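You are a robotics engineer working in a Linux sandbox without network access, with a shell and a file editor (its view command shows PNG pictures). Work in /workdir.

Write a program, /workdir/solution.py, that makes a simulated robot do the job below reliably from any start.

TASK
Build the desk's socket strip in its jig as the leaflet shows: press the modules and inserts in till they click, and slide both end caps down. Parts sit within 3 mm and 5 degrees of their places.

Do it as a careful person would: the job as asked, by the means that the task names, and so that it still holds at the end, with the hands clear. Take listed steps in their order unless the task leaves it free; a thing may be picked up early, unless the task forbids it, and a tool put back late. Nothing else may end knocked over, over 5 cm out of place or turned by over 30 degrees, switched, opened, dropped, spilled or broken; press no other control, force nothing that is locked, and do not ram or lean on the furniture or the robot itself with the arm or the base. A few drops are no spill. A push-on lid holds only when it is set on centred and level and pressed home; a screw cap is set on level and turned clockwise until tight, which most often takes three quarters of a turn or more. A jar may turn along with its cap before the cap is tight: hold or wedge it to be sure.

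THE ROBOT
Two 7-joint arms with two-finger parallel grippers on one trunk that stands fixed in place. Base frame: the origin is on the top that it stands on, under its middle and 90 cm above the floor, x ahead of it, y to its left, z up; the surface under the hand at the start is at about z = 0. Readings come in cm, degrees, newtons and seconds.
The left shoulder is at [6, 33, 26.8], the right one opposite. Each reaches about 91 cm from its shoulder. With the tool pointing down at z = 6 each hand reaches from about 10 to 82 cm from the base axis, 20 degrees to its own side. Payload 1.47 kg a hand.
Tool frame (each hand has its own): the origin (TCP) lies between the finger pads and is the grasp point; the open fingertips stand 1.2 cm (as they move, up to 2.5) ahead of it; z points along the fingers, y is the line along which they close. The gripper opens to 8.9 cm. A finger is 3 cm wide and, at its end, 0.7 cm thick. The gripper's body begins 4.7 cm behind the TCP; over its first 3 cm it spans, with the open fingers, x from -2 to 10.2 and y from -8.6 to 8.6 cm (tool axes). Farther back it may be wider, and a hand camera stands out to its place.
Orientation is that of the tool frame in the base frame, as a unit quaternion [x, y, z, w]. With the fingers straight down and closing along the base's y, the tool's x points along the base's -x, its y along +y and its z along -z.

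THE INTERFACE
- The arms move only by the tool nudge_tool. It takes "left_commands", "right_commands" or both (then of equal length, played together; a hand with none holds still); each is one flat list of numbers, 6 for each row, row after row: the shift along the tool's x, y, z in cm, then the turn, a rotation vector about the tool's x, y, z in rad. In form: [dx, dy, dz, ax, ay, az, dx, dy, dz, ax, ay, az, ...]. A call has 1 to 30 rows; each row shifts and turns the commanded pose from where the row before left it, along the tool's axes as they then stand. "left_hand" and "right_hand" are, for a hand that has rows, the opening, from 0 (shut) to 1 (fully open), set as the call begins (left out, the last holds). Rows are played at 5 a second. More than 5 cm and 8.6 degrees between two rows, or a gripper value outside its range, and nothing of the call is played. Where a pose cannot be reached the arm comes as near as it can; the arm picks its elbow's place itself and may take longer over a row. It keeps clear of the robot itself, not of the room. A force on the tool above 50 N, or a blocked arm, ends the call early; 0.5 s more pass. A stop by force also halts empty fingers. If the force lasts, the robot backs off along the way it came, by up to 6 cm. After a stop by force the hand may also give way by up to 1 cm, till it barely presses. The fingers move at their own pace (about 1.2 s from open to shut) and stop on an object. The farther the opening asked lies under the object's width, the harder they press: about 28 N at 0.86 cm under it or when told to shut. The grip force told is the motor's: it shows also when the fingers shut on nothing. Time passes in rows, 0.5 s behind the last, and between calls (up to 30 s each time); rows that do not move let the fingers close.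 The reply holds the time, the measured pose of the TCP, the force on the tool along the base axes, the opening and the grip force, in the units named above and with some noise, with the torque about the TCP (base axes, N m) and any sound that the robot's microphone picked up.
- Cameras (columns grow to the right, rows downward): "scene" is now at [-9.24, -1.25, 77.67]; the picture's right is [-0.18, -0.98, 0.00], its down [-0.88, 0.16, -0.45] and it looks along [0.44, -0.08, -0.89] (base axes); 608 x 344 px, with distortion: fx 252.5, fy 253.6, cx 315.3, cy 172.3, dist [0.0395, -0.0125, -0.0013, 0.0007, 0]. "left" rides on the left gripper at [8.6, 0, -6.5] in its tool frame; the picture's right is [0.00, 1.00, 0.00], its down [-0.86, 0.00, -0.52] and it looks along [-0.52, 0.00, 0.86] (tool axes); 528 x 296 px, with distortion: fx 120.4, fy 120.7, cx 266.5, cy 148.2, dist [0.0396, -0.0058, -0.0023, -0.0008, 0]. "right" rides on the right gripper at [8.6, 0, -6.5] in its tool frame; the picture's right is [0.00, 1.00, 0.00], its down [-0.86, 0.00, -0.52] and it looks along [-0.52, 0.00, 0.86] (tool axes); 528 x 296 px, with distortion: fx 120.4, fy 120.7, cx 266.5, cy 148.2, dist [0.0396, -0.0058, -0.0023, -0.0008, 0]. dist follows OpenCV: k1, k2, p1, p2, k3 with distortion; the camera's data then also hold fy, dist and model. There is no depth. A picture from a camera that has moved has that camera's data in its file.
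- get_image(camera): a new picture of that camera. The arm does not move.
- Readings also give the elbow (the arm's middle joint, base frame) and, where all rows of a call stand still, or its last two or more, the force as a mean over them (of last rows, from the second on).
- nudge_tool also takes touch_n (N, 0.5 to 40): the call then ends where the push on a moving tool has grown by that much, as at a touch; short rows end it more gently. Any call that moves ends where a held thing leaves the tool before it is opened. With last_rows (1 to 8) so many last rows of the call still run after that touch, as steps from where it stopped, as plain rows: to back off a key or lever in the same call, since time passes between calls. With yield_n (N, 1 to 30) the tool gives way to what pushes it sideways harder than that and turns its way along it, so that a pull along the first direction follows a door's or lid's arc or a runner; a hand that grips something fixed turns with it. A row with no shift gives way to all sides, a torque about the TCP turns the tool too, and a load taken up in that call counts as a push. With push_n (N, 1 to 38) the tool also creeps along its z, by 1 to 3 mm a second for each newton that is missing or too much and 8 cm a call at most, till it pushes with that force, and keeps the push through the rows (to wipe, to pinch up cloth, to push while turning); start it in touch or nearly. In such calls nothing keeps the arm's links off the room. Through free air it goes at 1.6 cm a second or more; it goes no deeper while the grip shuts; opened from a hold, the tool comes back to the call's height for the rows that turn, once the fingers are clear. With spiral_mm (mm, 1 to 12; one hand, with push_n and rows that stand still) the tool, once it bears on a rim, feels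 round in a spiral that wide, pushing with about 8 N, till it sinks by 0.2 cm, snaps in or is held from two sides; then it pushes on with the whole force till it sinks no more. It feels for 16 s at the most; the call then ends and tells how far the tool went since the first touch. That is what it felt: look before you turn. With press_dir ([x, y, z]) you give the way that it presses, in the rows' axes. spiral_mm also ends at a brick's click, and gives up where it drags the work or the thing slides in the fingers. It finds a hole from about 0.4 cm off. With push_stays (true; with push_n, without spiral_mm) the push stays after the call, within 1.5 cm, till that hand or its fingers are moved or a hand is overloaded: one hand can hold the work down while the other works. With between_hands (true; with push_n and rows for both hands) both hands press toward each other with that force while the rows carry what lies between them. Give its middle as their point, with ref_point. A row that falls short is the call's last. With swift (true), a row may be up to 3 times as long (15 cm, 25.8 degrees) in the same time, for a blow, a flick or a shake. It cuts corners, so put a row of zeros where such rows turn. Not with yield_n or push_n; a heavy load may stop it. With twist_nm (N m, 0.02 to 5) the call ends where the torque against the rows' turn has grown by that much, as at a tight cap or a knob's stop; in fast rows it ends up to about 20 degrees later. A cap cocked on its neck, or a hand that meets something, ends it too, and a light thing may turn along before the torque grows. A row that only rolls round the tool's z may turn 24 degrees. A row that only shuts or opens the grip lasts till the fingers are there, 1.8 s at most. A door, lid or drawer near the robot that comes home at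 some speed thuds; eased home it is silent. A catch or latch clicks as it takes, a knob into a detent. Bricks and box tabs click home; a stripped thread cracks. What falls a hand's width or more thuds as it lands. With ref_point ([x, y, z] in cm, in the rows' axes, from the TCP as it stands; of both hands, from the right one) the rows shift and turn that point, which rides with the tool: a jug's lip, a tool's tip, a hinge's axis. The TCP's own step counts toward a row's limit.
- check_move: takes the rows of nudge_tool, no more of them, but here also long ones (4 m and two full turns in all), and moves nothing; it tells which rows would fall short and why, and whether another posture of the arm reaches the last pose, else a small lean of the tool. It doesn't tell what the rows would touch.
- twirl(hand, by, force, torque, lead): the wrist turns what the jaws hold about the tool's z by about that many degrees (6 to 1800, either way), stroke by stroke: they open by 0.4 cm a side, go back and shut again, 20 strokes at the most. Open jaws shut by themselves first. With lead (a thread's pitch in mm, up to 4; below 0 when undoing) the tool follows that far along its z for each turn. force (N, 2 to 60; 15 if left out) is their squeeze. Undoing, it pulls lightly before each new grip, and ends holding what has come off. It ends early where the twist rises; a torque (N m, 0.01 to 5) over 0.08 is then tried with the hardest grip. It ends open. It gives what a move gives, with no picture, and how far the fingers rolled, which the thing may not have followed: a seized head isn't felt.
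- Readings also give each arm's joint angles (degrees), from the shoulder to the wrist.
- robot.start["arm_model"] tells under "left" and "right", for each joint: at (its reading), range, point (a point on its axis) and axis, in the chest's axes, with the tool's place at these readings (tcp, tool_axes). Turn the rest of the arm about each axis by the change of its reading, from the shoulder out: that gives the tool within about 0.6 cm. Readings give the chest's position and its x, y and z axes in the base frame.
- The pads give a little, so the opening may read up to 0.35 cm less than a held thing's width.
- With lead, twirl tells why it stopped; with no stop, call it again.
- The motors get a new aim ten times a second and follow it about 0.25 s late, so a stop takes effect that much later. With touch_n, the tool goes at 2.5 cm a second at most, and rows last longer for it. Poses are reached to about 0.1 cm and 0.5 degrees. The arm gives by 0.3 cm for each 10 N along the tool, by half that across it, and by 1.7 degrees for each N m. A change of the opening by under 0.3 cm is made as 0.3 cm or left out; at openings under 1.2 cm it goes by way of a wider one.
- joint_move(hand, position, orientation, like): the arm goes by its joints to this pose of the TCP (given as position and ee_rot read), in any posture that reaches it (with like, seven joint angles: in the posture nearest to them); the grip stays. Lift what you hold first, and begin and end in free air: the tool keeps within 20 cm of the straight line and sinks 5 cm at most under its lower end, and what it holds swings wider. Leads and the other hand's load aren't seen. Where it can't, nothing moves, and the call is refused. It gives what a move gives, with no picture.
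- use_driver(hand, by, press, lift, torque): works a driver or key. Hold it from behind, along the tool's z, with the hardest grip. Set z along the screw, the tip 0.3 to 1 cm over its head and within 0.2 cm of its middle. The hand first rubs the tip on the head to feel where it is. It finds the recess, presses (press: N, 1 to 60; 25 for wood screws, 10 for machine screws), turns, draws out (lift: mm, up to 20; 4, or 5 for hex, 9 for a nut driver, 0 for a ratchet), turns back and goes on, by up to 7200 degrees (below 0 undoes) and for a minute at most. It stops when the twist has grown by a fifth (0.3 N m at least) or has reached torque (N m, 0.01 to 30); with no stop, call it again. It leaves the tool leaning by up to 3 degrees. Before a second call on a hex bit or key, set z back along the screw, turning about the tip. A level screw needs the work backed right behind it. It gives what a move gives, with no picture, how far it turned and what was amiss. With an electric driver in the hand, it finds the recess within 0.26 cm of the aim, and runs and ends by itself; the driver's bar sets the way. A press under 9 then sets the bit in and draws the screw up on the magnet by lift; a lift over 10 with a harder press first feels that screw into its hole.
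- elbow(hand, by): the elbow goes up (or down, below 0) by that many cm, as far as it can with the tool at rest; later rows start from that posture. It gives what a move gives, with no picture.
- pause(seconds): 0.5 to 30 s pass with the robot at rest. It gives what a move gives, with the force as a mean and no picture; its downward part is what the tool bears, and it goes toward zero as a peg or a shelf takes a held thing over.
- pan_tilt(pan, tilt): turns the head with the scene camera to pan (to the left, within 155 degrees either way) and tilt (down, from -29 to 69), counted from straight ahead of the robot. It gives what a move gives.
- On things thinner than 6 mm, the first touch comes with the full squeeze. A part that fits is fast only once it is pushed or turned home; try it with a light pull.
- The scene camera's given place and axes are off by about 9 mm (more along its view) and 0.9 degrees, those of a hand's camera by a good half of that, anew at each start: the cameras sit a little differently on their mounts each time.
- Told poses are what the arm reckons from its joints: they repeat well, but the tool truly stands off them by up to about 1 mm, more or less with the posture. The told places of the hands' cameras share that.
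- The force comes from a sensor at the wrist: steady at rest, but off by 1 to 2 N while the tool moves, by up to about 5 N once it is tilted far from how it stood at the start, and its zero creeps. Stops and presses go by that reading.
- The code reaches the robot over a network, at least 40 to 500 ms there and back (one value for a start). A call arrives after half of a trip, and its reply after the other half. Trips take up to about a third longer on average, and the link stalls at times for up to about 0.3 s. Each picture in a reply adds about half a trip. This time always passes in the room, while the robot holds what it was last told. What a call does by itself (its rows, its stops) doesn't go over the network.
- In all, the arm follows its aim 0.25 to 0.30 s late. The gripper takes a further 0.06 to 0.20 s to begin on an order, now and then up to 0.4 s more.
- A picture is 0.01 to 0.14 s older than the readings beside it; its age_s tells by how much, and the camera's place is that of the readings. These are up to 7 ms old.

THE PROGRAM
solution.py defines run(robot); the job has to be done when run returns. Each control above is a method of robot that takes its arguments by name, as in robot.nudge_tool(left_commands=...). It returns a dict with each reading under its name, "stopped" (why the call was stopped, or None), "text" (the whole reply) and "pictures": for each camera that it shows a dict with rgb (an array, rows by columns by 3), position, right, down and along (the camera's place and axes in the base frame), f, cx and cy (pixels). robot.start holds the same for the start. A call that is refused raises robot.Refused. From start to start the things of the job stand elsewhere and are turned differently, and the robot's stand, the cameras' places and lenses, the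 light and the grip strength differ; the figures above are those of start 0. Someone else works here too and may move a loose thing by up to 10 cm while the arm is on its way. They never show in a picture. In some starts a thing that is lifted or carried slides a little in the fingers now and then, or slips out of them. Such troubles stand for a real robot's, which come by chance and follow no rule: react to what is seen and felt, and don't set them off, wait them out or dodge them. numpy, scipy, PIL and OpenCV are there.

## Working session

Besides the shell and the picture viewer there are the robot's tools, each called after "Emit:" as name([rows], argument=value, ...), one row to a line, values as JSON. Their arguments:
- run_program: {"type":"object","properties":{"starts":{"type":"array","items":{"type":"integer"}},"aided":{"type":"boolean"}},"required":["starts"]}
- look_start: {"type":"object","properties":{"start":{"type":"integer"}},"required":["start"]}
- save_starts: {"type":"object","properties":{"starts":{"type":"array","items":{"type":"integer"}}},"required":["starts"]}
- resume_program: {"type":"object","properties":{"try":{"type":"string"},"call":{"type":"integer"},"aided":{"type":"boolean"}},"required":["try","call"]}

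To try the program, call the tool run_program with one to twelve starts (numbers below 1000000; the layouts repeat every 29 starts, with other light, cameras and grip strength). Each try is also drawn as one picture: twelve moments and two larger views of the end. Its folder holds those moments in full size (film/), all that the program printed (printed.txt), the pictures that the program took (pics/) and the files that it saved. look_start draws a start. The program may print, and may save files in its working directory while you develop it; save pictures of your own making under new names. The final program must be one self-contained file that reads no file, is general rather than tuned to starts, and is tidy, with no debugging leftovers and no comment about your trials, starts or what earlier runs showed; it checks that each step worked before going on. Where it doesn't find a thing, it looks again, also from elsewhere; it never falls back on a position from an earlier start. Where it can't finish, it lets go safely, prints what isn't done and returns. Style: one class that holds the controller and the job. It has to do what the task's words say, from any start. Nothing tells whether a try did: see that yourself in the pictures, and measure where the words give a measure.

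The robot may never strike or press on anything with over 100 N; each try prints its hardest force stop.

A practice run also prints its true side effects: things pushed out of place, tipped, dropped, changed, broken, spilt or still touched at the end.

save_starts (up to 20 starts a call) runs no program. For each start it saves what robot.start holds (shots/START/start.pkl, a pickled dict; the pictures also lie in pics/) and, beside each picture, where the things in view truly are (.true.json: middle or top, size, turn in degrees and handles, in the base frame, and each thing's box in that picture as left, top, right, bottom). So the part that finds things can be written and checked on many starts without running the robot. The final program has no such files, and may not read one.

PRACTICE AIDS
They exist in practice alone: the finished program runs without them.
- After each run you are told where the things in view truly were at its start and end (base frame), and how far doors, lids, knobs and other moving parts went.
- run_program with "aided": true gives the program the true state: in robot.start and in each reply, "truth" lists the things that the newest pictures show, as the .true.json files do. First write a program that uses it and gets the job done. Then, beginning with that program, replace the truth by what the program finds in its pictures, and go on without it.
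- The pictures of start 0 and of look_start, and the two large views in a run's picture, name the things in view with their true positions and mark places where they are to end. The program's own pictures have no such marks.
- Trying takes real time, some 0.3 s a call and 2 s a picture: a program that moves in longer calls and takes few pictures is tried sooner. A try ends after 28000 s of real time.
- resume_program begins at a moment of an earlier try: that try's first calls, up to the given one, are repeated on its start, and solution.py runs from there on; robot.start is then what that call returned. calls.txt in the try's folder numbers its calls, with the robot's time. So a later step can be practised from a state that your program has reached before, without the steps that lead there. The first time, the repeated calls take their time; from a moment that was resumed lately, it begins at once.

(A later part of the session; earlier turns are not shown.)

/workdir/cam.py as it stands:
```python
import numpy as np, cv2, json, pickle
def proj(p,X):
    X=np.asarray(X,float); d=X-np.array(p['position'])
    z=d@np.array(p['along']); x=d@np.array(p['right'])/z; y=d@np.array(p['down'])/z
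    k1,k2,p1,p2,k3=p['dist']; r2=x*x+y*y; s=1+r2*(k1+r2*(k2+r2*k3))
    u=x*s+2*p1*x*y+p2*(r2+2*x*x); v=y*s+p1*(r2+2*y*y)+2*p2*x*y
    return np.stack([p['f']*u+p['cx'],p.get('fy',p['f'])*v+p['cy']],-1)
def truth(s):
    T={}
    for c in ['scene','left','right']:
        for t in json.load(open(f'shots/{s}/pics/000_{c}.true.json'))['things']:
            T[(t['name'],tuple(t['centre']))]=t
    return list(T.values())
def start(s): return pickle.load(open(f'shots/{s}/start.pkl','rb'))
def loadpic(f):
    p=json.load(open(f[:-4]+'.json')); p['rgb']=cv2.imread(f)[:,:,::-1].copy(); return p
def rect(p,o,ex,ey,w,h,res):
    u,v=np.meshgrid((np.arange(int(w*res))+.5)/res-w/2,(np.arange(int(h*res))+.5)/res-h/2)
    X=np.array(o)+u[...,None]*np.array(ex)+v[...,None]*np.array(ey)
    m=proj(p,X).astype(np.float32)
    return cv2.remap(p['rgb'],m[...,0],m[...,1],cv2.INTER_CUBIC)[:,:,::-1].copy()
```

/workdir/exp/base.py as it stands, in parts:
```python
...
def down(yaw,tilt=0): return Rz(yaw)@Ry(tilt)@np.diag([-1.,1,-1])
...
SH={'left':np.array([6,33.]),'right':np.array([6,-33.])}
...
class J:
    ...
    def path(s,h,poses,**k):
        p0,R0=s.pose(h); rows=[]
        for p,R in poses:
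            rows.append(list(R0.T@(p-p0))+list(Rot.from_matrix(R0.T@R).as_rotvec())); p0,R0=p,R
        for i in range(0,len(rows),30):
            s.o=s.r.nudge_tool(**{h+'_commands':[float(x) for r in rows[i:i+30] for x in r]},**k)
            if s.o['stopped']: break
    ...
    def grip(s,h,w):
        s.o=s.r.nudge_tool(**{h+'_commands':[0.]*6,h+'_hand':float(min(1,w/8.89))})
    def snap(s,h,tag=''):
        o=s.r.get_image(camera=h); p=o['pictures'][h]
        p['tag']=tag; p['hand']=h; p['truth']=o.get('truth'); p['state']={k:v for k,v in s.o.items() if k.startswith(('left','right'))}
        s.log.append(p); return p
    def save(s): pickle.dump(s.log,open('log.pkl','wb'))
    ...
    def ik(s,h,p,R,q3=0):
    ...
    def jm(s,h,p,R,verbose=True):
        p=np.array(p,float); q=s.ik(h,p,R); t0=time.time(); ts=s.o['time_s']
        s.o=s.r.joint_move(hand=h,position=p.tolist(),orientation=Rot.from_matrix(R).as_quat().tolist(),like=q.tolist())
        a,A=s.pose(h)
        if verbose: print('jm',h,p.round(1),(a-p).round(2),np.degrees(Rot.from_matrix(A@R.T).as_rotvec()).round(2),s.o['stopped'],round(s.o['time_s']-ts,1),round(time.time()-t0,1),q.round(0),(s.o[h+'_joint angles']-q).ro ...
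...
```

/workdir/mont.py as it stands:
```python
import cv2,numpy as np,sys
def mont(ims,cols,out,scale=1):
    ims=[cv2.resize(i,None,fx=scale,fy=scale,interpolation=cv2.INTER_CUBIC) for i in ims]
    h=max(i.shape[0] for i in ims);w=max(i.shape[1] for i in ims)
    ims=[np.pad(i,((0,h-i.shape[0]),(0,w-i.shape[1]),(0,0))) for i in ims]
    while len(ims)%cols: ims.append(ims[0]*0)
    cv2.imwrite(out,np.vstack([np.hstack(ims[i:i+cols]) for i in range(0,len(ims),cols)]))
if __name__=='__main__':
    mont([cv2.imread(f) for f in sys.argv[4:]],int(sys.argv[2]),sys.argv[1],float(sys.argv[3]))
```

```bash
cd /workdir; head -24 runs/005_start19/printed.txt | cut -c1-200; grep -v '^jm\|^ ' runs/005*/printed.txt; cat > /tmp/c.py <<'E'
import sys,os; sys.path.insert(0,'.')
from cam import *; from mont import mont
L=pickle.load(open('runs/005_start19/log.pkl','rb'))+pickle.load(open('runs/005_start10/log.pkl','rb'))
ims=[]
for i,p in enumerate(L):
    t=p['tag']; c=np.array(t['centre']); d=c-p['position']; D=np.linalg.norm(d)
    d/=D; ex=-(p['right']-d*(d@p['right'])); ex/=np.linalg.norm(ex); ey=np.cross(d,ex)
    w=4.5 if 'insert' in t['name'] else 9
    im=rect(p,c,ex,ey,w,w,270/w); im=(255*(im/255.)**.55).astype(np.uint8)
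    cv2.putText(im,f"{i} {t['name'][:12]}",(5,15),0,.5,(0,255,255),1); ims.append(im)
mont(ims,7,'/tmp/a.png')
E
python3 /tmp/c.py
```

```text
jm left [30. 42. 30.] [ 0.    0.03 -0.03] [-0.   -0.11 -0.11] None 3.1 2.1 [-21. -45.   0. 142.   0.  83. -21.] [ 1.1 -0.2 -0.8  0.1 -0.5  0.   0.5]
jm right [ 30. -42.  30.] [ 0.02 -0.01 -0.02] [ 0.11 -0.    0.23] None 3.1 2.7 [-21. -45.   0. 142.   0.  83. -21.] [ 1.4  0.1 -1.1 -0.1 -0.7  0.1  0.5]
jm right [21.5 -6.  14. ] [-0.03  0.02 -0.04] [-0.32 -0.16  0.16] None 2.5 2.6 [ 60. -24.   0. 156.  -0.  48. -30.] [-1.2  0.1  1.4 -0.1  0.5  0.2 -0.2]
 down [-0.02 -0.03  0.02]
 corr [ 0.07  0.02 -0.02] [0.707, 0.707, -0.001, 0.002]
 corr [-0.03 -0.03  0.04] [0.707, 0.707, -0.001, 0.002]
 corr [-0.01  0.   -0.01] [0.707, 0.707, -0.001, 0.002]
 corr [-0.01  0.01 -0.09] [0.707, 0.707, -0.001, 0.002]
 rest [-0.01  0.02 -0.08]
jm right [21.5  0.  14. ] [0.01 0.05 0.01] [0.   0.   0.08] None 1.2 1.1 [ 65. -13.   0. 146.  -0.  47. -25.] [-1.6  0.1  1.7 -0.1  0.5  0.  -0.4]
 down [-0.01 -0.06 -0.02]
 corr [-0.05  0.06  0.06] [0.707, 0.708, 0.0, 0.0]
 corr [0.04 0.02 0.01] [0.707, 0.707, 0.0, 0.0]
 corr [ 0.03  0.01 -0.04] [0.707, 0.708, 0.0, 0.0]
 corr [ 0.01 -0.    0.  ] [0.707, 0.708, 0.0, 0.0]
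 rest [ 0.   -0.   -0.01]
jm right [21.5  6.  14. ] [-0.04  0.08  0.04] [-0.16 -0.    0.16] None 1.0 1.1 [ 68.  -2.   0. 135.  -0.  47. -22.] [-5.   0.1  5.1 -0.3  0.3  0.3 -0.2]
 down [ 0.01 -0.02  0.01]
 corr [0.01 0.   0.06] [0.706, 0.708, 0.0, 0.0]
 corr [ 0.01  0.01 -0.01] [0.706, 0.708, 0.0, 0.0]
 corr [ 0.   -0.01 -0.08] [0.706, 0.708, 0.0, 0.0]
 corr [-0.02 -0.02  0.02] [0.706, 0.708, 0.0, 0.0]
 rest [-0.02 -0.02  0.03]
it found no way there; nothing moved
runs/005_start10/printed.txt:it found no way there; nothing moved
runs/005_start10/printed.txt:real 120.6799087524414
runs/005_start19/printed.txt:it found no way there; nothing moved
runs/005_start19/printed.txt:real 130.71835827827454
```

View /tmp/a.png

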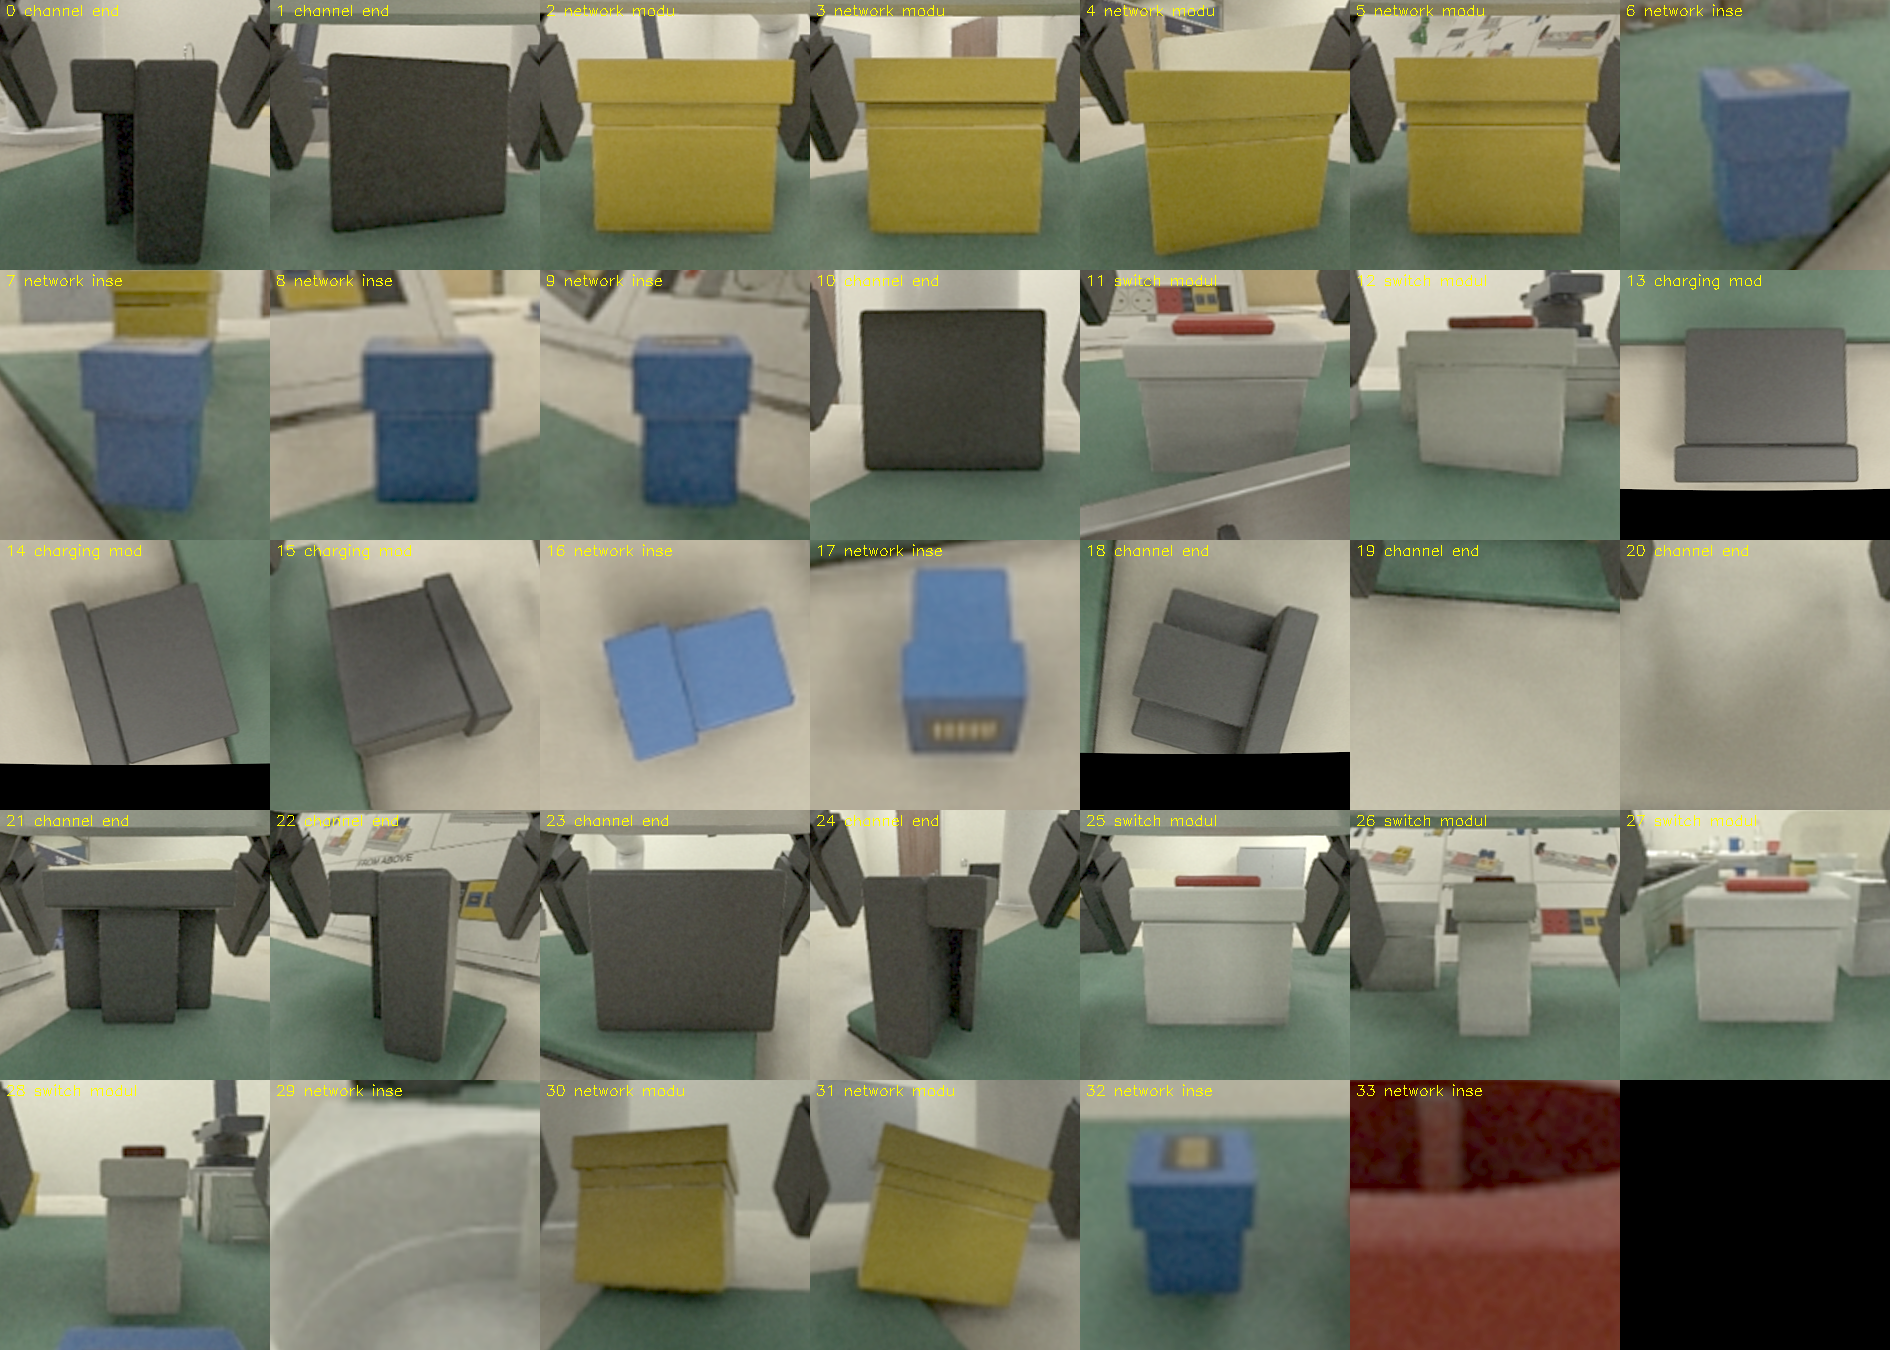

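```bash
cd /workdir; cat > exp/e4.py <<'E'
def look(j,h,cam,aim,tag,tilt=0):
    cam=np.array(cam,float); a=np.degrees(np.arctan2(aim[1]-cam[1],aim[0]-cam[0]))
    for pull in [0,.2,.4,.6]:
      for da in [0,-20,20,-40,40]:
        R=down(a+da,tilt); p=cam-R@[8.6,0,-6.5]; p[:2]+=pull*(np.array(aim)-cam[:2])
        if np.linalg.norm(p[:2]-SH[h])<24 or j.ik(h,p,R) is None: continue
        try: j.jm(h,p,R,False)
        except j.r.Refused as e: print(h,p,a+da,e); continue
        j.snap(h,tag); return
    print('none',h,cam)
def run(robot):
    t0=time.time(); np.set_printoptions(suppress=True,linewidth=200)
    j=J(robot); T=j.truth
    park={'left':([30,42,30],down(180)),'right':([30,-42,30],down(180))}
    b=np.array([t for t in T if 'board' in t['name']][0]['centre'][:2])
    j.jm('right',*park['right'],False)
    for h,s in [('left',1),('right',-1)]:
        def L(c,a,tag,tilt=0): look(j,h,[b[0]+c[0],b[1]+s*c[1],c[2]],b+[a[0],s*a[1]],tag,tilt)
        L((2,38,24),(-3,15),'s'); L((15,26,24),(0,20),'s'); L((15,8,24),(0,12),'s'); L((0,14,24),(0,30),'s'); L((-15,4,24),(0,14),'s'); L((-13,24,24),(5,28),'s')
        L((-12,4,17),(0,4),'c'); L((-7,-8,17),(-7,10),'c'); L((-2,0,17),(-10,0),'c'); L((-7,8,17),(-7,-10),'c')
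        if h=='right':
            for w in [5.2,1.9,0]:
                j.grip(h,w); j.snap(h,'g')
        j.jm(h,*park[h],False)
    j.save(); print('real',time.time()-t0)
E
cat exp/base.py exp/e4.py > solution.py
```

```text
(no output)
```

Emit:
run_program(starts=[1,2,3,5,12,16,17,19,21,22,24,26], aided=true)

```text
start 1: the program ran to its end; ended at 72 s after 49 calls; force stops 0; side effects: none; picture: runs/006_start1/film.png
truly, at the start (base frame, cm): channel end cap middle [21.7, 31.7, 3.1], turned -41.0 degrees; channel end cap middle [16.3, -12.9, 3.1], turned -13.0 degrees; switch module middle [40.9, -9.6, 3.1], turned -43.0 degrees; fuse module middle [30.6, 17.2, 3.1], turned -50.0 degrees; white mains module middle [39.4, 22.3, 2.9], turned 124.0 degrees; white mains module middle [31.9, -12.5, 2.9], turned 81.0 degrees; red mains module middle [30.8, 26.1, 2.9], turned -116.0 degrees; charging module middle [24.2, -12.5, 2.9], turned -4.0 degrees; network module middle [25.9, -26.9, 2.7], turned -98.0 degrees; network insert middle [43.4, 12.5, 1.2], turned -5.0 degrees; network insert middle [29.8, -1.7, 2.0], turned 10.0 degrees; socket strip leaflet middle [57.5, 0.8, 13.3], turned -90.0 degrees; green assembly board middle [28.5, 5.0, 1.1], turned -90.0 degrees; spray bottle trigger middle [62.5, 35.8, 22.5], turned to -0.0 degrees (shut 0.0, open 20.0); socket strip channel middle [21.5, 5.0, 2.6], turned -90.0 degrees; spray bottle middle [60.5, 38.9, 13.5], turned 124.0 degrees
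truly, at the end (base frame, cm): channel end cap middle [21.7, 31.7, 3.1], turned -41.0 degrees; channel end cap middle [16.3, -12.9, 3.1], turned -13.0 degrees; switch module middle [40.9, -9.6, 3.1], turned -43.0 degrees; fuse module middle [30.6, 17.2, 3.1], turned -50.0 degrees; white mains module middle [39.4, 22.3, 2.9], turned 124.0 degrees; white mains module middle [31.9, -12.5, 2.9], turned 81.0 degrees; red mains module middle [30.8, 26.1, 2.9], turned -116.0 degrees; charging module middle [24.2, -12.5, 2.9], turned -4.0 degrees; network module middle [25.9, -26.9, 2.7], turned -98.0 degrees; network insert middle [43.4, 12.5, 1.2], turned -5.0 degrees; network insert middle [29.8, -1.7, 2.0], turned 10.0 degrees; sponge middle [38.0, 51.0, 1.6]; spray bottle middle [60.5, 38.9, 13.5], turned 124.0 degrees; blue microfibre cloth middle [55.9, -45.0, 0.9], its own corners [[62.8, -35.8, 0.3], [61.8, -38.4, 2.5], [61.9, -38.8, 2.8], [62.8, -36.0, 0.1]], 14% lying open
truly, parts that move: spray bottle trigger turns from 0 (shut) to 20 (open) degrees: -0 at the start, -0 to -0 on the way, -0 at the end
real 63.987948417663574

start 2: the program ran to its end; ended at 64 s after 49 calls; force stops 0; side effects: none; picture: runs/006_start2/film.png
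truly, at the start (base frame, cm): channel end cap middle [22.0, 24.7, 3.1], turned 21.0 degrees; switch module middle [27.8, -13.5, 3.1], turned 63.0 degrees; fuse module middle [44.2, 16.9, 3.1], turned 0.0 degrees; white mains module middle [45.5, 26.9, 2.9], turned -113.0 degrees; white mains module middle [46.7, -3.5, 2.9], turned 74.0 degrees; red mains module middle [34.1, 26.8, 2.9], turned -143.0 degrees; charging module middle [38.7, 13.8, 2.9], turned 0.0 degrees; network module middle [38.3, -22.7, 2.9], turned 61.0 degrees; network insert middle [39.1, 8.5, 2.0], turned -156.0 degrees; network insert middle [38.4, -6.2, 2.0], turned 79.0 degrees; spray bottle trigger middle [73.7, 33.6, 22.5], turned to -0.0 degrees (shut 0.0, open 20.0); spray bottle middle [71.2, 36.3, 13.5], turned 132.0 degrees; socket strip leaflet middle [61.6, 1.7, 13.3], turned -91.0 degrees; green assembly board middle [33.5, 5.0, 1.1], turned -90.0 degrees; sponge middle [43.0, 51.0, 1.6]; socket strip channel middle [26.5, 5.0, 2.6], turned -90.0 degrees
truly, at the end (base frame, cm): channel end cap middle [22.0, 24.7, 3.1], turned 21.0 degrees; channel end cap middle [16.2, -6.7, 1.3], turned -5.0 degrees; switch module middle [27.8, -13.5, 3.1], turned 63.0 degrees; fuse module middle [44.2, 16.9, 3.1], turned 0.0 degrees; white mains module middle [45.5, 26.9, 2.9], turned -113.0 degrees; white mains module middle [46.7, -3.5, 2.9], turned 74.0 degrees; red mains module middle [34.1, 26.8, 2.9], turned -143.0 degrees; charging module middle [38.7, 13.8, 2.9], turned 0.0 degrees; network module middle [38.3, -22.7, 2.9], turned 61.0 degrees; network insert middle [39.1, 8.5, 2.0], turned -156.0 degrees; network insert middle [38.4, -6.2, 2.0], turned 79.0 degrees; sponge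 middle [43.0, 51.0, 1.6]; blue microfibre cloth middle [60.9, -45.0, 0.9], its own corners [[67.8, -35.8, 0.3], [66.8, -38.4, 2.5], [66.9, -38.8, 2.8], [67.8, -36.0, 0.1]], 14% lying open
truly, parts that move: spray bottle trigger turns from 0 (shut) to 20 (open) degrees: -0 at the start, -0 to -0 on the way, -0 at the end; left desk cable flap turns from 0 (shut) to 105 (open) degrees: -0 at the start, -0 to -0 on the way, -0 at the end
real 68.42865920066833

start 3: the program ran to its end; ended at 82 s after 49 calls; force stops 0; side effects: none; picture: runs/006_start3/film.png
truly, at the start (base frame, cm): channel end cap middle [50.5, 19.4, 1.4], turned -141.0 degrees; channel end cap middle [46.3, -33.2, 3.1], turned 68.0 degrees; switch module middle [34.9, -20.1, 3.1], turned -127.0 degrees; fuse module middle [31.9, 7.8, 3.1], turned 12.0 degrees; white mains module middle [46.4, 3.6, 2.9], turned -35.0 degrees; white mains module middle [43.0, -20.5, 2.9], turned -109.0 degrees; red mains module middle [46.0, 13.2, 2.9], turned -60.0 degrees; charging module middle [38.9, -1.6, 2.9], turned 178.0 degrees; network module middle [18.0, -26.7, 2.6], turned -8.0 degrees; network insert middle [39.4, 3.5, 2.0], turned -149.0 degrees; network insert middle [34.3, -11.9, 2.0], turned -80.0 degrees; green assembly board middle [33.5, -10.0, 1.1], turned -90.0 degrees; socket strip leaflet middle [62.2, -10.5, 13.3], turned -92.0 degrees; socket strip channel middle [26.5, -10.0, 2.6], turned -90.0 degrees; spray bottle trigger middle [70.3, 26.1, 22.5], turned to -0.0 degrees (shut 0.0, open 20.0); spray bottle middle [67.2, 28.2, 13.5], turned 146.0 degrees
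truly, at the end (base frame, cm): channel end cap middle [50.5, 19.4, 1.4], turned -141.0 degrees; channel end cap middle [46.3, -33.2, 3.1], turned 68.0 degrees; switch module middle [34.9, -20.1, 3.1], turned -127.0 degrees; fuse module middle [31.9, 7.8, 3.1], turned 12.0 degrees; white mains module middle [46.4, 3.6, 2.9], turned -35.0 degrees; white mains module middle [43.0, -20.5, 2.9], turned -109.0 degrees; red mains module middle [46.0, 13.2, 2.9], turned -60.0 degrees; charging module middle [38.9, -1.6, 2.9], turned 178.0 degrees; network module middle [18.0, -26.7, 2.6], turned -8.0 degrees; network insert middle [39.4, 3.5, 2.0], turned -149.0 degrees; network insert middle [34.3, -11.9, 2.0], turned -80.0 degrees; sponge middle [43.0, 36.0, 1.6]; socket strip channel middle [26.5, -10.0, 2.6], turned -90.0 degrees; green assembly board middle [33.5, -10.0, 1.1], turned -90.0 degrees; spray bottle middle [67.2, 28.2, 13.5], turned 146.0 degrees
truly, parts that move: spray bottle trigger turns from 0 (shut) to 20 (open) degrees: -0 at the start, -0 to -0 on the way, -0 at the end
real 81.8366072177887

start 5: the program ran to its end; ended at 74 s after 49 calls; force stops 0; side effects: none; picture: runs/006_start5/film.png
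truly, at the start (base frame, cm): channel end cap middle [22.4, 18.1, 3.1], turned 151.0 degrees; channel end cap middle [37.6, -32.7, 2.8], turned 165.0 degrees; switch module middle [32.8, -17.4, 3.1], turned -83.0 degrees; fuse module middle [33.5, 4.8, 3.1], turned -80.0 degrees; white mains module middle [39.0, 24.5, 2.9], turned 107.0 degrees; white mains module middle [32.3, -10.3, 2.9], turned 74.0 degrees; red mains module middle [30.0, 15.2, 2.9], turned -132.0 degrees; charging module middle [29.1, 0.3, 2.9], turned 83.0 degrees; network module middle [18.5, -20.8, 2.9], turned 155.0 degrees; network insert middle [41.0, 3.2, 2.0], turned 58.0 degrees; network insert middle [45.6, -12.8, 0.8], turned -176.0 degrees; socket strip leaflet middle [57.0, -4.3, 13.3], turned -92.0 degrees; green assembly board middle [28.5, 0.0, 1.1], turned -90.0 degrees; spray bottle trigger middle [70.4, 36.0, 22.5], turned to -0.0 degrees (shut 0.0, open 20.0); socket strip channel middle [21.5, 0.0, 2.6], turned -90.0 degrees; sponge middle [38.0, 46.0, 1.6]
truly, at the end (base frame, cm): channel end cap middle [22.4, 18.1, 3.1], turned 151.0 degrees; channel end cap middle [37.6, -32.7, 2.8], turned 165.0 degrees; switch module middle [32.8, -17.4, 3.1], turned -83.0 degrees; fuse module middle [33.5, 4.8, 3.1], turned -80.0 degrees; white mains module middle [39.0, 24.5, 2.9], turned 107.0 degrees; white mains module middle [32.3, -10.3, 2.9], turned 74.0 degrees; red mains module middle [30.0, 15.2, 2.9], turned -132.0 degrees; charging module middle [29.1, 0.3, 2.9], turned 83.0 degrees; network module middle [18.5, -20.8, 2.9], turned 155.0 degrees; network insert middle [41.0, 3.2, 2.0], turned 58.0 degrees; network insert middle [45.6, -12.8, 0.8], turned -176.0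 degrees; blue microfibre cloth middle [55.9, -50.0, 0.9], its own corners [[62.8, -40.8, 0.3], [61.8, -43.4, 2.5], [61.9, -43.8, 2.8], [62.8, -40.9, 0.1]], 14% lying open
truly, parts that move: spray bottle trigger turns from 0 (shut) to 20 (open) degrees: -0 at the start, -0 to -0 on the way, -0 at the end; left desk cable flap turns from 0 (shut) to 105 (open) degrees: -0 at the start, -0 to -0 on the way, -0 at the end
real 74.74890923500061

start 12: the program ran to its end; ended at 78 s after 49 calls; force stops 0; side effects: none; picture: runs/006_start12/film.png
truly, at the start (base frame, cm): channel end cap middle [28.9, 26.1, 1.3], turned -83.0 degrees; channel end cap middle [38.5, -31.5, 3.1], turned -153.0 degrees; switch module middle [34.1, -24.3, 3.1], turned -121.0 degrees; fuse module middle [29.7, -4.7, 3.1], turned 99.0 degrees; white mains module middle [37.0, 4.4, 2.9], turned 47.0 degrees; white mains module middle [40.8, -14.5, 2.9], turned -64.0 degrees; red mains module middle [28.3, 10.2, 2.9], turned -89.0 degrees; charging module middle [39.4, 11.3, 2.9], turned 76.0 degrees; network module middle [33.1, -40.7, 2.9], turned -85.0 degrees; network insert middle [28.3, 0.6, 2.0], turned -42.0 degrees; network insert middle [28.8, -15.6, 2.0], turned -72.0 degrees; socket strip leaflet middle [57.5, -12.3, 13.3], turned -90.0 degrees; spray bottle trigger middle [68.0, 23.5, 22.5], turned to -0.0 degrees (shut 0.0, open 20.0); spray bottle middle [65.0, 25.6, 13.5], turned 144.0 degrees; green assembly board middle [28.5, -10.0, 1.1], turned -90.0 degrees; socket strip channel middle [21.5, -10.0, 2.6], turned -90.0 degrees
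truly, at the end (base frame, cm): channel end cap middle [28.9, 26.1, 1.3], turned -83.0 degrees; channel end cap middle [38.5, -31.5, 3.1], turned -153.0 degrees; switch module middle [34.1, -24.3, 3.1], turned -121.0 degrees; fuse module middle [29.7, -4.7, 3.1], turned 99.0 degrees; white mains module middle [37.0, 4.4, 2.9], turned 47.0 degrees; white mains module middle [40.8, -14.5, 2.9], turned -64.0 degrees; red mains module middle [28.3, 10.2, 2.9], turned -89.0 degrees; charging module middle [39.4, 11.3, 2.9], turned 76.0 degrees; network module middle [33.1, -40.7, 2.9], turned -85.0 degrees; network insert middle [28.3, 0.6, 2.0], turned -42.0 degrees; network insert middle [28.8, -15.6, 2.0], turned -72.0 degrees; sponge middle [38.0, 36.0, 1.6]; blue microfibre cloth middle [55.9, -60.0, 0.9], its own corners [[62.8, -50.8, 0.3], [61.8, -53.4, 2.5], [61.9, -53.8, 2.8], [62.8, -51.0, 0.1]], 14% lying open; socket strip channel middle [21.5, -10.0, 2.6], turned -90.0 degrees; green assembly board middle [28.5, -10.0, 1.1], turned -90.0 degrees; spray bottle middle [65.0, 25.6, 13.5], turned 144.0 degrees
truly, parts that move: spray bottle trigger turns from 0 (shut) to 20 (open) degrees: -0 at the start, -0 to -0 on the way, -0 at the end
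real 59.36853098869324

start 16: the program ran to its end; ended at 71 s after 49 calls; force stops 0; side effects: none; picture: runs/006_start16/film.png
truly, at the start (base frame, cm): channel end cap middle [22.7, -32.2, 3.1], turned -123.0 degrees; switch module middle [37.3, -27.2, 3.1], turned -55.0 degrees; fuse module middle [40.1, -9.3, 3.1], turned -111.0 degrees; white mains module middle [44.3, 4.0, 2.9], turned 83.0 degrees; white mains module middle [35.3, -19.3, 2.9], turned 2.0 degrees; red mains module middle [39.2, 14.1, 2.9], turned 17.0 degrees; charging module middle [47.4, -10.0, 2.9], turned 23.0 degrees; network module middle [22.6, -42.1, 2.7], turned -180.0 degrees; network insert middle [39.1, 8.5, 2.0], turned -101.0 degrees; network insert middle [48.4, -16.0, 1.2], turned 6.0 degrees; socket strip leaflet middle [62.2, -9.5, 13.3], turned -90.0 degrees; spray bottle trigger middle [71.1, 16.9, 22.5], turned to -0.0 degrees (shut 0.0, open 20.0); green assembly board middle [33.5, -10.0, 1.1], turned -90.0 degrees; socket strip channel middle [26.5, -10.0, 2.6], turned -90.0 degrees; spray bottle middle [69.9, 20.4, 13.5], turned 109.0 degrees; blue microfibre cloth middle [60.9, -60.0, 0.9], its own corners [[67.8, -50.8, 0.3], [66.8, -53.4, 2.5], [66.9, -53.8, 2.8], [67.8, -50.9, 0.1]], 14% lying open
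truly, at the end (base frame, cm): channel end cap middle [14.3, -10.9, 2.3], turned 38.0 degrees; channel end cap middle [22.7, -32.2, 3.1], turned -123.0 degrees; switch module middle [37.3, -27.2, 3.1], turned -55.0 degrees; fuse module middle [40.1, -9.3, 3.1], turned -111.0 degrees; white mains module middle [44.3, 4.0, 2.9], turned 83.0 degrees; white mains module middle [34.2, -10.6, 2.9], turned 3.0 degrees; red mains module middle [39.2, 14.1, 2.9], turned 17.0 degrees; charging module middle [47.4, -10.0, 2.9], turned 23.0 degrees; network module middle [22.6, -42.1, 2.7], turned -180.0 degrees; network insert middle [39.1, 8.5, 2.0], turned -101.0 degrees; network insert middle [48.4, -16.0, 1.2], turned 6.0 degrees; sponge middle [43.0, 36.0, 1.6]; socket strip channel middle [26.5, -10.0, 2.6], turned -90.0 degrees; green assembly board middle [33.5, -10.0, 1.1], turned -90.0 degrees
truly, parts that move: spray bottle trigger turns from 0 (shut) to 20 (open) degrees: -0 at the start, -0 to -0 on the way, -0 at the end; left desk cable flap turns from 0 (shut) to 105 (open) degrees: -0 at the start, -0 to -0 on the way, -0 at the end
real 64.8634614944458

start 17: the program ran to its end; ended at 69 s after 49 calls; force stops 0; side effects: none; picture: runs/006_start17/film.png
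truly, at the start (base frame, cm): channel end cap middle [15.2, 21.6, 1.3], turned 2.0 degrees; channel end cap middle [44.6, -28.4, 3.1], turned 55.0 degrees; switch module middle [40.6, -17.8, 3.1], turned -102.0 degrees; fuse module middle [43.9, 6.4, 3.1], turned 110.0 degrees; white mains module middle [36.5, 15.3, 2.9], turned -7.0 degrees; white mains module middle [35.0, -7.3, 2.9], turned 69.0 degrees; red mains module middle [46.2, 18.3, 2.9], turned -64.0 degrees; charging module middle [44.0, -1.0, 2.9], turned -171.0 degrees; network module middle [18.5, -18.3, 2.7], turned 41.0 degrees; network insert middle [37.8, 10.0, 2.0], turned 138.0 degrees; network insert middle [41.2, -13.6, 2.0], turned 31.0 degrees; spray bottle trigger middle [64.8, 30.2, 22.5], turned to -0.0 degrees (shut 0.0, open 20.0); spray bottle middle [65.2, 33.9, 13.5], turned 84.0 degrees; socket strip leaflet middle [62.3, -8.5, 13.3], turned -94.0 degrees; green assembly board middle [33.5, 0.0, 1.1], turned -90.0 degrees; socket strip channel middle [26.5, 0.0, 2.6], turned -90.0 degrees
truly, at the end (base frame, cm): channel end cap middle [15.2, 21.6, 1.3], turned 2.0 degrees; channel end cap middle [44.6, -28.4, 3.1], turned 55.0 degrees; switch module middle [40.6, -17.8, 3.1], turned -102.0 degrees; fuse module middle [43.9, 6.4, 3.1], turned 110.0 degrees; white mains module middle [36.5, 15.3, 2.9], turned -7.0 degrees; white mains module middle [35.0, -7.3, 2.9], turned 69.0 degrees; red mains module middle [46.2, 18.3, 2.9], turned -64.0 degrees; charging module middle [44.0, -1.0, 2.9], turned -171.0 degrees; network module middle [18.5, -18.3, 2.7], turned 41.0 degrees; network insert middle [37.8, 10.0, 2.0], turned 138.0 degrees; network insert middle [41.2, -13.6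, 2.0], turned 31.0 degrees; spray bottle trigger middle [64.8, 30.2, 22.5], turned to -0.0 degrees (shut 0.0, open 20.0); spray bottle middle [65.2, 33.9, 13.5], turned 84.0 degrees; blue microfibre cloth middle [60.9, -50.0, 0.9], its own corners [[67.8, -40.8, 0.3], [66.8, -43.4, 2.5], [66.9, -43.8, 2.8], [67.8, -41.0, 0.1]], 14% lying open
truly, parts that move: spray bottle trigger turns from 0 (shut) to 20 (open) degrees: -0 at the start, -0 to -0 on the way, -0 at the end
real 64.59826493263245

start 19: the program ran to its end; ended at 66 s after 49 calls; force stops 0; side effects: none; picture: runs/006_start19/film.png
truly, at the start (base frame, cm): channel end cap middle [21.6, 25.4, 3.1], turned 37.0 degrees; channel end cap middle [17.3, -29.0, 3.1], turned 20.0 degrees; switch module middle [28.6, -9.5, 3.1], turned -17.0 degrees; fuse module middle [31.4, 6.7, 3.1], turned -124.0 degrees; white mains module middle [31.3, 13.9, 2.9], turned -38.0 degrees; white mains module middle [24.3, -18.4, 2.9], turned 80.0 degrees; red mains module middle [36.9, 24.5, 2.9], turned -5.0 degrees; charging module middle [44.6, 24.1, 1.1], turned 180.0 degrees; network module middle [34.7, -24.6, 2.9], turned 140.0 degrees; network insert middle [45.3, 7.4, 0.9], turned -101.0 degrees; network insert middle [41.8, -12.1, 2.0], turned 140.0 degrees; spray bottle trigger middle [61.0, 32.5, 22.5], turned to -0.0 degrees (shut 0.0, open 20.0); socket strip leaflet middle [58.4, 0.8, 13.3], turned -92.0 degrees; green assembly board middle [28.5, 0.0, 1.1], turned -90.0 degrees; socket strip channel middle [21.5, 0.0, 2.6], turned -90.0 degrees; spray bottle middle [60.9, 36.1, 13.5], turned 92.0 degrees
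truly, at the end (base frame, cm): channel end cap middle [21.6, 25.4, 3.1], turned 37.0 degrees; channel end cap middle [17.3, -29.0, 3.1], turned 20.0 degrees; switch module middle [28.6, -9.5, 3.1], turned -17.0 degrees; fuse module middle [31.4, 6.7, 3.1], turned -124.0 degrees; white mains module middle [31.3, 13.9, 2.9], turned -38.0 degrees; white mains module middle [24.3, -18.4, 2.9], turned 80.0 degrees; red mains module middle [36.9, 24.5, 2.9], turned -5.0 degrees; charging module middle [44.6, 24.1, 1.1], turned 180.0 degrees; network module middle [34.7, -24.6, 2.9], turned 140.0 degrees; network insert middle [45.3, 7.4, 0.9], turned -101.0 degrees; network insert middle [41.8, -12.1, 2.0], turned 140.0 degrees; spray bottle trigger middle [61.0, 32.5, 22.5], turned to -0.0 degrees (shut 0.0, open 20.0); spray bottle middle [60.9, 36.1, 13.5], turned 92.0 degrees; blue microfibre cloth middle [55.9, -50.0, 0.9], its own corners [[62.8, -40.8, 0.3], [61.8, -43.4, 2.5], [61.9, -43.8, 2.8], [62.8, -40.9, 0.1]], 14% lying open
truly, parts that move: spray bottle trigger turns from 0 (shut) to 20 (open) degrees: -0 at the start, -0 to -0 on the way, -0 at the end
real 54.6107394695282

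start 21: the program ran to its end; ended at 71 s after 49 calls; force stops 0; side effects: none; picture: runs/006_start21/film.png
truly, at the start (base frame, cm): channel end cap middle [23.6, 19.2, 3.1], turned 3.0 degrees; channel end cap middle [21.5, -25.2, 3.1], turned 15.0 degrees; switch module middle [38.4, -5.8, 3.1], turned -76.0 degrees; fuse module middle [40.8, 3.5, 3.1], turned -163.0 degrees; white mains module middle [40.0, 10.5, 2.9], turned -90.0 degrees; white mains module middle [43.5, -15.2, 2.9], turned -4.0 degrees; red mains module middle [32.6, 19.6, 2.9], turned -26.0 degrees; charging module middle [49.6, 12.2, 1.4], turned -178.0 degrees; network module middle [41.2, -37.1, 2.7], turned -147.0 degrees; network insert middle [45.0, 2.0, 2.0], turned 53.0 degrees; network insert middle [33.6, -11.5, 2.0], turned -146.0 degrees; spray bottle trigger middle [67.0, 26.0, 22.5], turned to -0.0 degrees (shut 0.0, open 20.0); spray bottle middle [67.7, 29.6, 13.5], turned 78.0 degrees; green assembly board middle [33.5, -5.0, 1.1], turned -90.0 degrees; sponge middle [43.0, 41.0, 1.6]; socket strip channel middle [26.5, -5.0, 2.6], turned -90.0 degrees
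truly, at the end (base frame, cm): channel end cap middle [23.6, 19.2, 3.1], turned 3.0 degrees; channel end cap middle [21.5, -25.2, 3.1], turned 15.0 degrees; switch module middle [38.4, -5.8, 3.1], turned -76.0 degrees; fuse module middle [40.8, 3.5, 3.1], turned -163.0 degrees; white mains module middle [40.0, 10.5, 2.9], turned -90.0 degrees; white mains module middle [43.5, -15.2, 2.9], turned -4.0 degrees; red mains module middle [32.6, 19.6, 2.9], turned -26.0 degrees; charging module middle [49.6, 12.2, 1.4], turned -178.0 degrees; network module middle [41.2, -37.1, 2.7], turned -147.0 degrees; network insert middle [45.0, 2.0, 2.0], turned 53.0 degrees; network insert middle [33.6, -11.5, 2.0], turned -146.0 degrees; sponge middle [43.0, 41.0, 1.6]; blue microfibre cloth middle [60.9, -55.0, 0.9], its own corners [[67.8, -45.8, 0.3], [66.8, -48.4, 2.5], [66.9, -48.8, 2.8], [67.8, -46.0, 0.1]], 14% lying open; spray bottle middle [67.7, 29.6, 13.5], turned 78.0 degrees
truly, parts that move: spray bottle trigger turns from 0 (shut) to 20 (open) degrees: -0 at the start, -0 to -0 on the way, -0 at the end
real 55.45212650299072

start 22: the program ran to its end; ended at 76 s after 49 calls; force stops 0; side effects: none; picture: runs/006_start22/film.png
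truly, at the start (base frame, cm): channel end cap middle [22.5, 22.8, 2.8], turned 178.0 degrees; channel end cap middle [40.6, -39.4, 3.1], turned -167.0 degrees; switch module middle [29.5, -27.0, 3.1], turned -90.0 degrees; fuse module middle [30.9, 0.0, 3.1], turned 8.0 degrees; white mains module middle [38.7, 8.5, 2.9], turned -127.0 degrees; white mains module middle [34.8, -21.5, 2.9], turned -93.0 degrees; red mains module middle [31.5, 14.0, 2.9], turned -90.0 degrees; charging module middle [32.3, -10.8, 2.9], turned -98.0 degrees; network module middle [20.7, -34.6, 2.9], turned 115.0 degrees; network insert middle [25.0, 14.3, 2.0], turned 108.0 degrees; network insert middle [45.0, -26.6, 0.8], turned 160.0 degrees; spray bottle trigger middle [66.6, 18.0, 22.5], turned to -0.0 degrees (shut 0.0, open 20.0); socket strip leaflet middle [58.0, -8.7, 13.3], turned -95.0 degrees; green assembly board middle [28.5, -10.0, 1.1], turned -90.0 degrees; socket strip channel middle [21.5, -10.0, 2.6], turned -90.0 degrees; spray bottle middle [64.5, 21.0, 13.5], turned 124.0 degrees
truly, at the end (base frame, cm): channel end cap middle [22.5, 22.8, 2.8], turned 178.0 degrees; channel end cap middle [40.6, -39.4, 3.1], turned -167.0 degrees; switch module middle [29.5, -27.0, 3.1], turned -90.0 degrees; fuse module middle [30.9, 0.0, 3.1], turned 8.0 degrees; white mains module middle [38.7, 8.5, 2.9], turned -127.0 degrees; white mains module middle [34.8, -21.5, 2.9], turned -93.0 degrees; red mains module middle [31.5, 14.0, 2.9], turned -90.0 degrees; charging module middle [32.3, -10.8, 2.9], turned -98.0 degrees; network module middle [20.7, -34.6, 2.9], turned 115.0 degrees; network insert middle [25.0, 14.3, 2.0], turned 108.0 degrees; network insert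 middle [45.0, -26.6, 0.8], turned 160.0 degrees; sponge middle [38.0, 36.0, 1.6]; blue microfibre cloth middle [55.9, -60.0, 0.9], its own corners [[62.8, -50.8, 0.3], [61.8, -53.4, 2.5], [61.9, -53.8, 2.8], [62.8, -51.0, 0.1]], 14% lying open; socket strip channel middle [21.5, -10.0, 2.6], turned -90.0 degrees; green assembly board middle [28.5, -10.0, 1.1], turned -90.0 degrees
truly, parts that move: spray bottle trigger turns from 0 (shut) to 20 (open) degrees: -0 at the start, -0 to -0 on the way, -0 at the end
real 76.05833125114441

start 24: the program ran to its end; ended at 75 s after 49 calls; force stops 0; side effects: none; picture: runs/006_start24/film.png
truly, at the start (base frame, cm): channel end cap middle [23.7, 33.3, 3.1], turned -59.0 degrees; channel end cap middle [32.9, -27.8, 2.8], turned -146.0 degrees; switch module middle [33.2, -0.5, 3.1], turned -179.0 degrees; fuse module middle [36.7, 13.0, 3.1], turned -20.0 degrees; white mains module middle [38.9, 22.0, 2.9], turned 43.0 degrees; white mains module middle [45.4, 1.7, 2.9], turned 71.0 degrees; red mains module middle [36.5, 29.0, 2.9], turned -90.0 degrees; charging module middle [37.6, 5.9, 2.9], turned 14.0 degrees; network module middle [24.9, -18.2, 2.9], turned 145.0 degrees; network insert middle [45.3, 17.9, 2.0], turned -121.0 degrees; network insert middle [49.9, -9.3, 0.9], turned 89.0 degrees; spray bottle trigger middle [67.6, 32.0, 22.5], turned to -0.0 degrees (shut 0.0, open 20.0); green assembly board middle [33.5, 5.0, 1.1], turned -90.0 degrees; socket strip leaflet middle [61.4, 4.3, 13.3], turned -90.0 degrees; socket strip channel middle [26.5, 5.0, 2.6], turned -90.0 degrees; sponge middle [43.0, 51.0, 1.6]
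truly, at the end (base frame, cm): channel end cap middle [23.7, 33.3, 3.1], turned -59.0 degrees; channel end cap middle [32.9, -27.8, 2.8], turned -146.0 degrees; switch module middle [33.2, -0.5, 3.1], turned -179.0 degrees; fuse module middle [36.7, 13.0, 3.1], turned -20.0 degrees; white mains module middle [38.9, 22.0, 2.9], turned 43.0 degrees; white mains module middle [45.4, 1.7, 2.9], turned 71.0 degrees; red mains module middle [36.5, 29.0, 2.9], turned -90.0 degrees; charging module middle [37.6, 5.9, 2.9], turned 14.0 degrees; network module middle [24.9, -18.2, 2.9], turned 145.0 degrees; network insert middle [45.3, 17.9, 2.0], turned -121.0 degrees; network insert middle [49.9, -9.3, 0.9], turned 89.0 degrees; sponge middle [43.0, 51.0, 1.6]; spray bottle trigger middle [67.6, 32.0, 22.5], turned to -0.0 degrees (shut 0.0, open 20.0); blue microfibre cloth middle [60.9, -45.0, 0.9], its own corners [[67.8, -35.8, 0.3], [66.8, -38.4, 2.5], [66.9, -38.8, 2.8], [67.8, -36.0, 0.1]], 14% lying open; spray bottle middle [67.9, 35.7, 13.5], turned 85.0 degrees
truly, parts that move: spray bottle trigger turns from 0 (shut) to 20 (open) degrees: -0 at the start, -0 to -0 on the way, -0 at the end
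real 64.93685007095337

start 26: the program ran to its end; ended at 67 s after 49 calls; force stops 0; side effects: none; picture: runs/006_start26/film.png
truly, at the start (base frame, cm): channel end cap middle [26.1, 28.3, 3.1], turned -173.0 degrees; channel end cap middle [19.7, 3.2, 3.1], turned 1.0 degrees; switch module middle [37.5, -8.8, 3.1], turned 105.0 degrees; fuse module middle [42.2, 16.7, 3.1], turned -145.0 degrees; white mains module middle [36.7, 25.0, 2.9], turned -8.0 degrees; white mains module middle [41.6, -1.4, 2.9], turned -46.0 degrees; red mains module middle [32.3, 34.9, 2.9], turned -109.0 degrees; charging module middle [34.9, 6.1, 2.9], turned -132.0 degrees; network module middle [39.7, -19.8, 2.9], turned 44.0 degrees; network insert middle [46.7, 22.1, 2.0], turned 118.0 degrees; network insert middle [46.0, 4.4, 2.0], turned 133.0 degrees; socket strip leaflet middle [61.8, 16.1, 13.3], turned -88.0 degrees; green assembly board middle [33.5, 10.0, 1.1], turned -90.0 degrees; socket strip channel middle [26.5, 10.0, 2.6], turned -90.0 degrees; sponge middle [43.0, 56.0, 1.6]; spray bottle trigger middle [72.1, 47.0, 22.5], turned to -0.0 degrees (shut 0.0, open 20.0)
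truly, at the end (base frame, cm): channel end cap middle [26.1, 28.3, 3.1], turned -173.0 degrees; channel end cap middle [19.7, 3.2, 3.1], turned 1.0 degrees; switch module middle [37.5, -8.8, 3.1], turned 105.0 degrees; fuse module middle [42.2, 16.7, 3.1], turned -145.0 degrees; white mains module middle [36.7, 25.0, 2.9], turned -8.0 degrees; white mains module middle [41.6, -1.4, 2.9], turned -46.0 degrees; red mains module middle [32.3, 34.9, 2.9], turned -109.0 degrees; charging module middle [34.9, 6.1, 2.9], turned -132.0 degrees; network module middle [39.7, -19.8, 2.9], turned 44.0 degrees; network insert middle [46.7, 22.1, 2.0], turned 118.0 degrees; network insert middle [46.0, 4.4, 2.0], turned 133.0 degrees; socket strip channel middle [26.5, 10.0, 2.6], turned -90.0 degrees; blue microfibre cloth middle [60.9, -40.0, 0.9], its own corners [[67.8, -30.8, 0.3], [66.8, -33.4, 2.5], [66.9, -33.8, 2.8], [67.8, -30.9, 0.1]], 14% lying open; spray bottle trigger middle [72.1, 47.0, 22.5], turned to -0.0 degrees (shut 0.0, open 20.0); green assembly board middle [33.5, 10.0, 1.1], turned -90.0 degrees
truly, parts that move: spray bottle trigger turns from 0 (shut) to 20 (open) degrees: -0 at the start, -0 to -0 on the way, -0 at the end; left desk cable flap turns from 0 (shut) to 105 (open) degrees: -0 at the start, -0 to -0 on the way, -0 at the end
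real 55.22689867019653
```

```bash
cd /workdir; python3 -c "
import pickle
from mont import mont
L=pickle.load(open('runs/006_start16/log.pkl','rb'))
print([t for t in L[-1]['truth'] if 'cap' in t['name']])
print([[t['centre'] for t in p['truth'] if 'white' in t['name']][-1][1] for p in L])
mont([p['rgb'][:,:,::-1] for p in L],4,'/tmp/a.png',.9)
"
```

```text
[{'name': 'channel end cap', 'centre': [14.3, -10.9, 2.3], 'size': [2.8, 5.2, 4.6], 'yaw': 38.0, 'tilt': 0, 'foot_top_z': [0.0, 4.6]}, {'name': 'channel end cap', 'centre': [22.7, -32.2, 3.1], 'size': [2.8, 5.2, 4.6], 'yaw': -123.0, 'tilt': 0, 'foot_top_z': [0.8, 5.4]}]
[-19.3, -19.3, -19.3, -19.3, -19.3, -19.3, -19.3, -19.3, -19.3, -19.3, -19.3, -19.3, -19.3, -19.3, -19.3, -19.3, -10.6, -10.6, -10.6, -10.6, -10.6, -10.6, -10.6]
```

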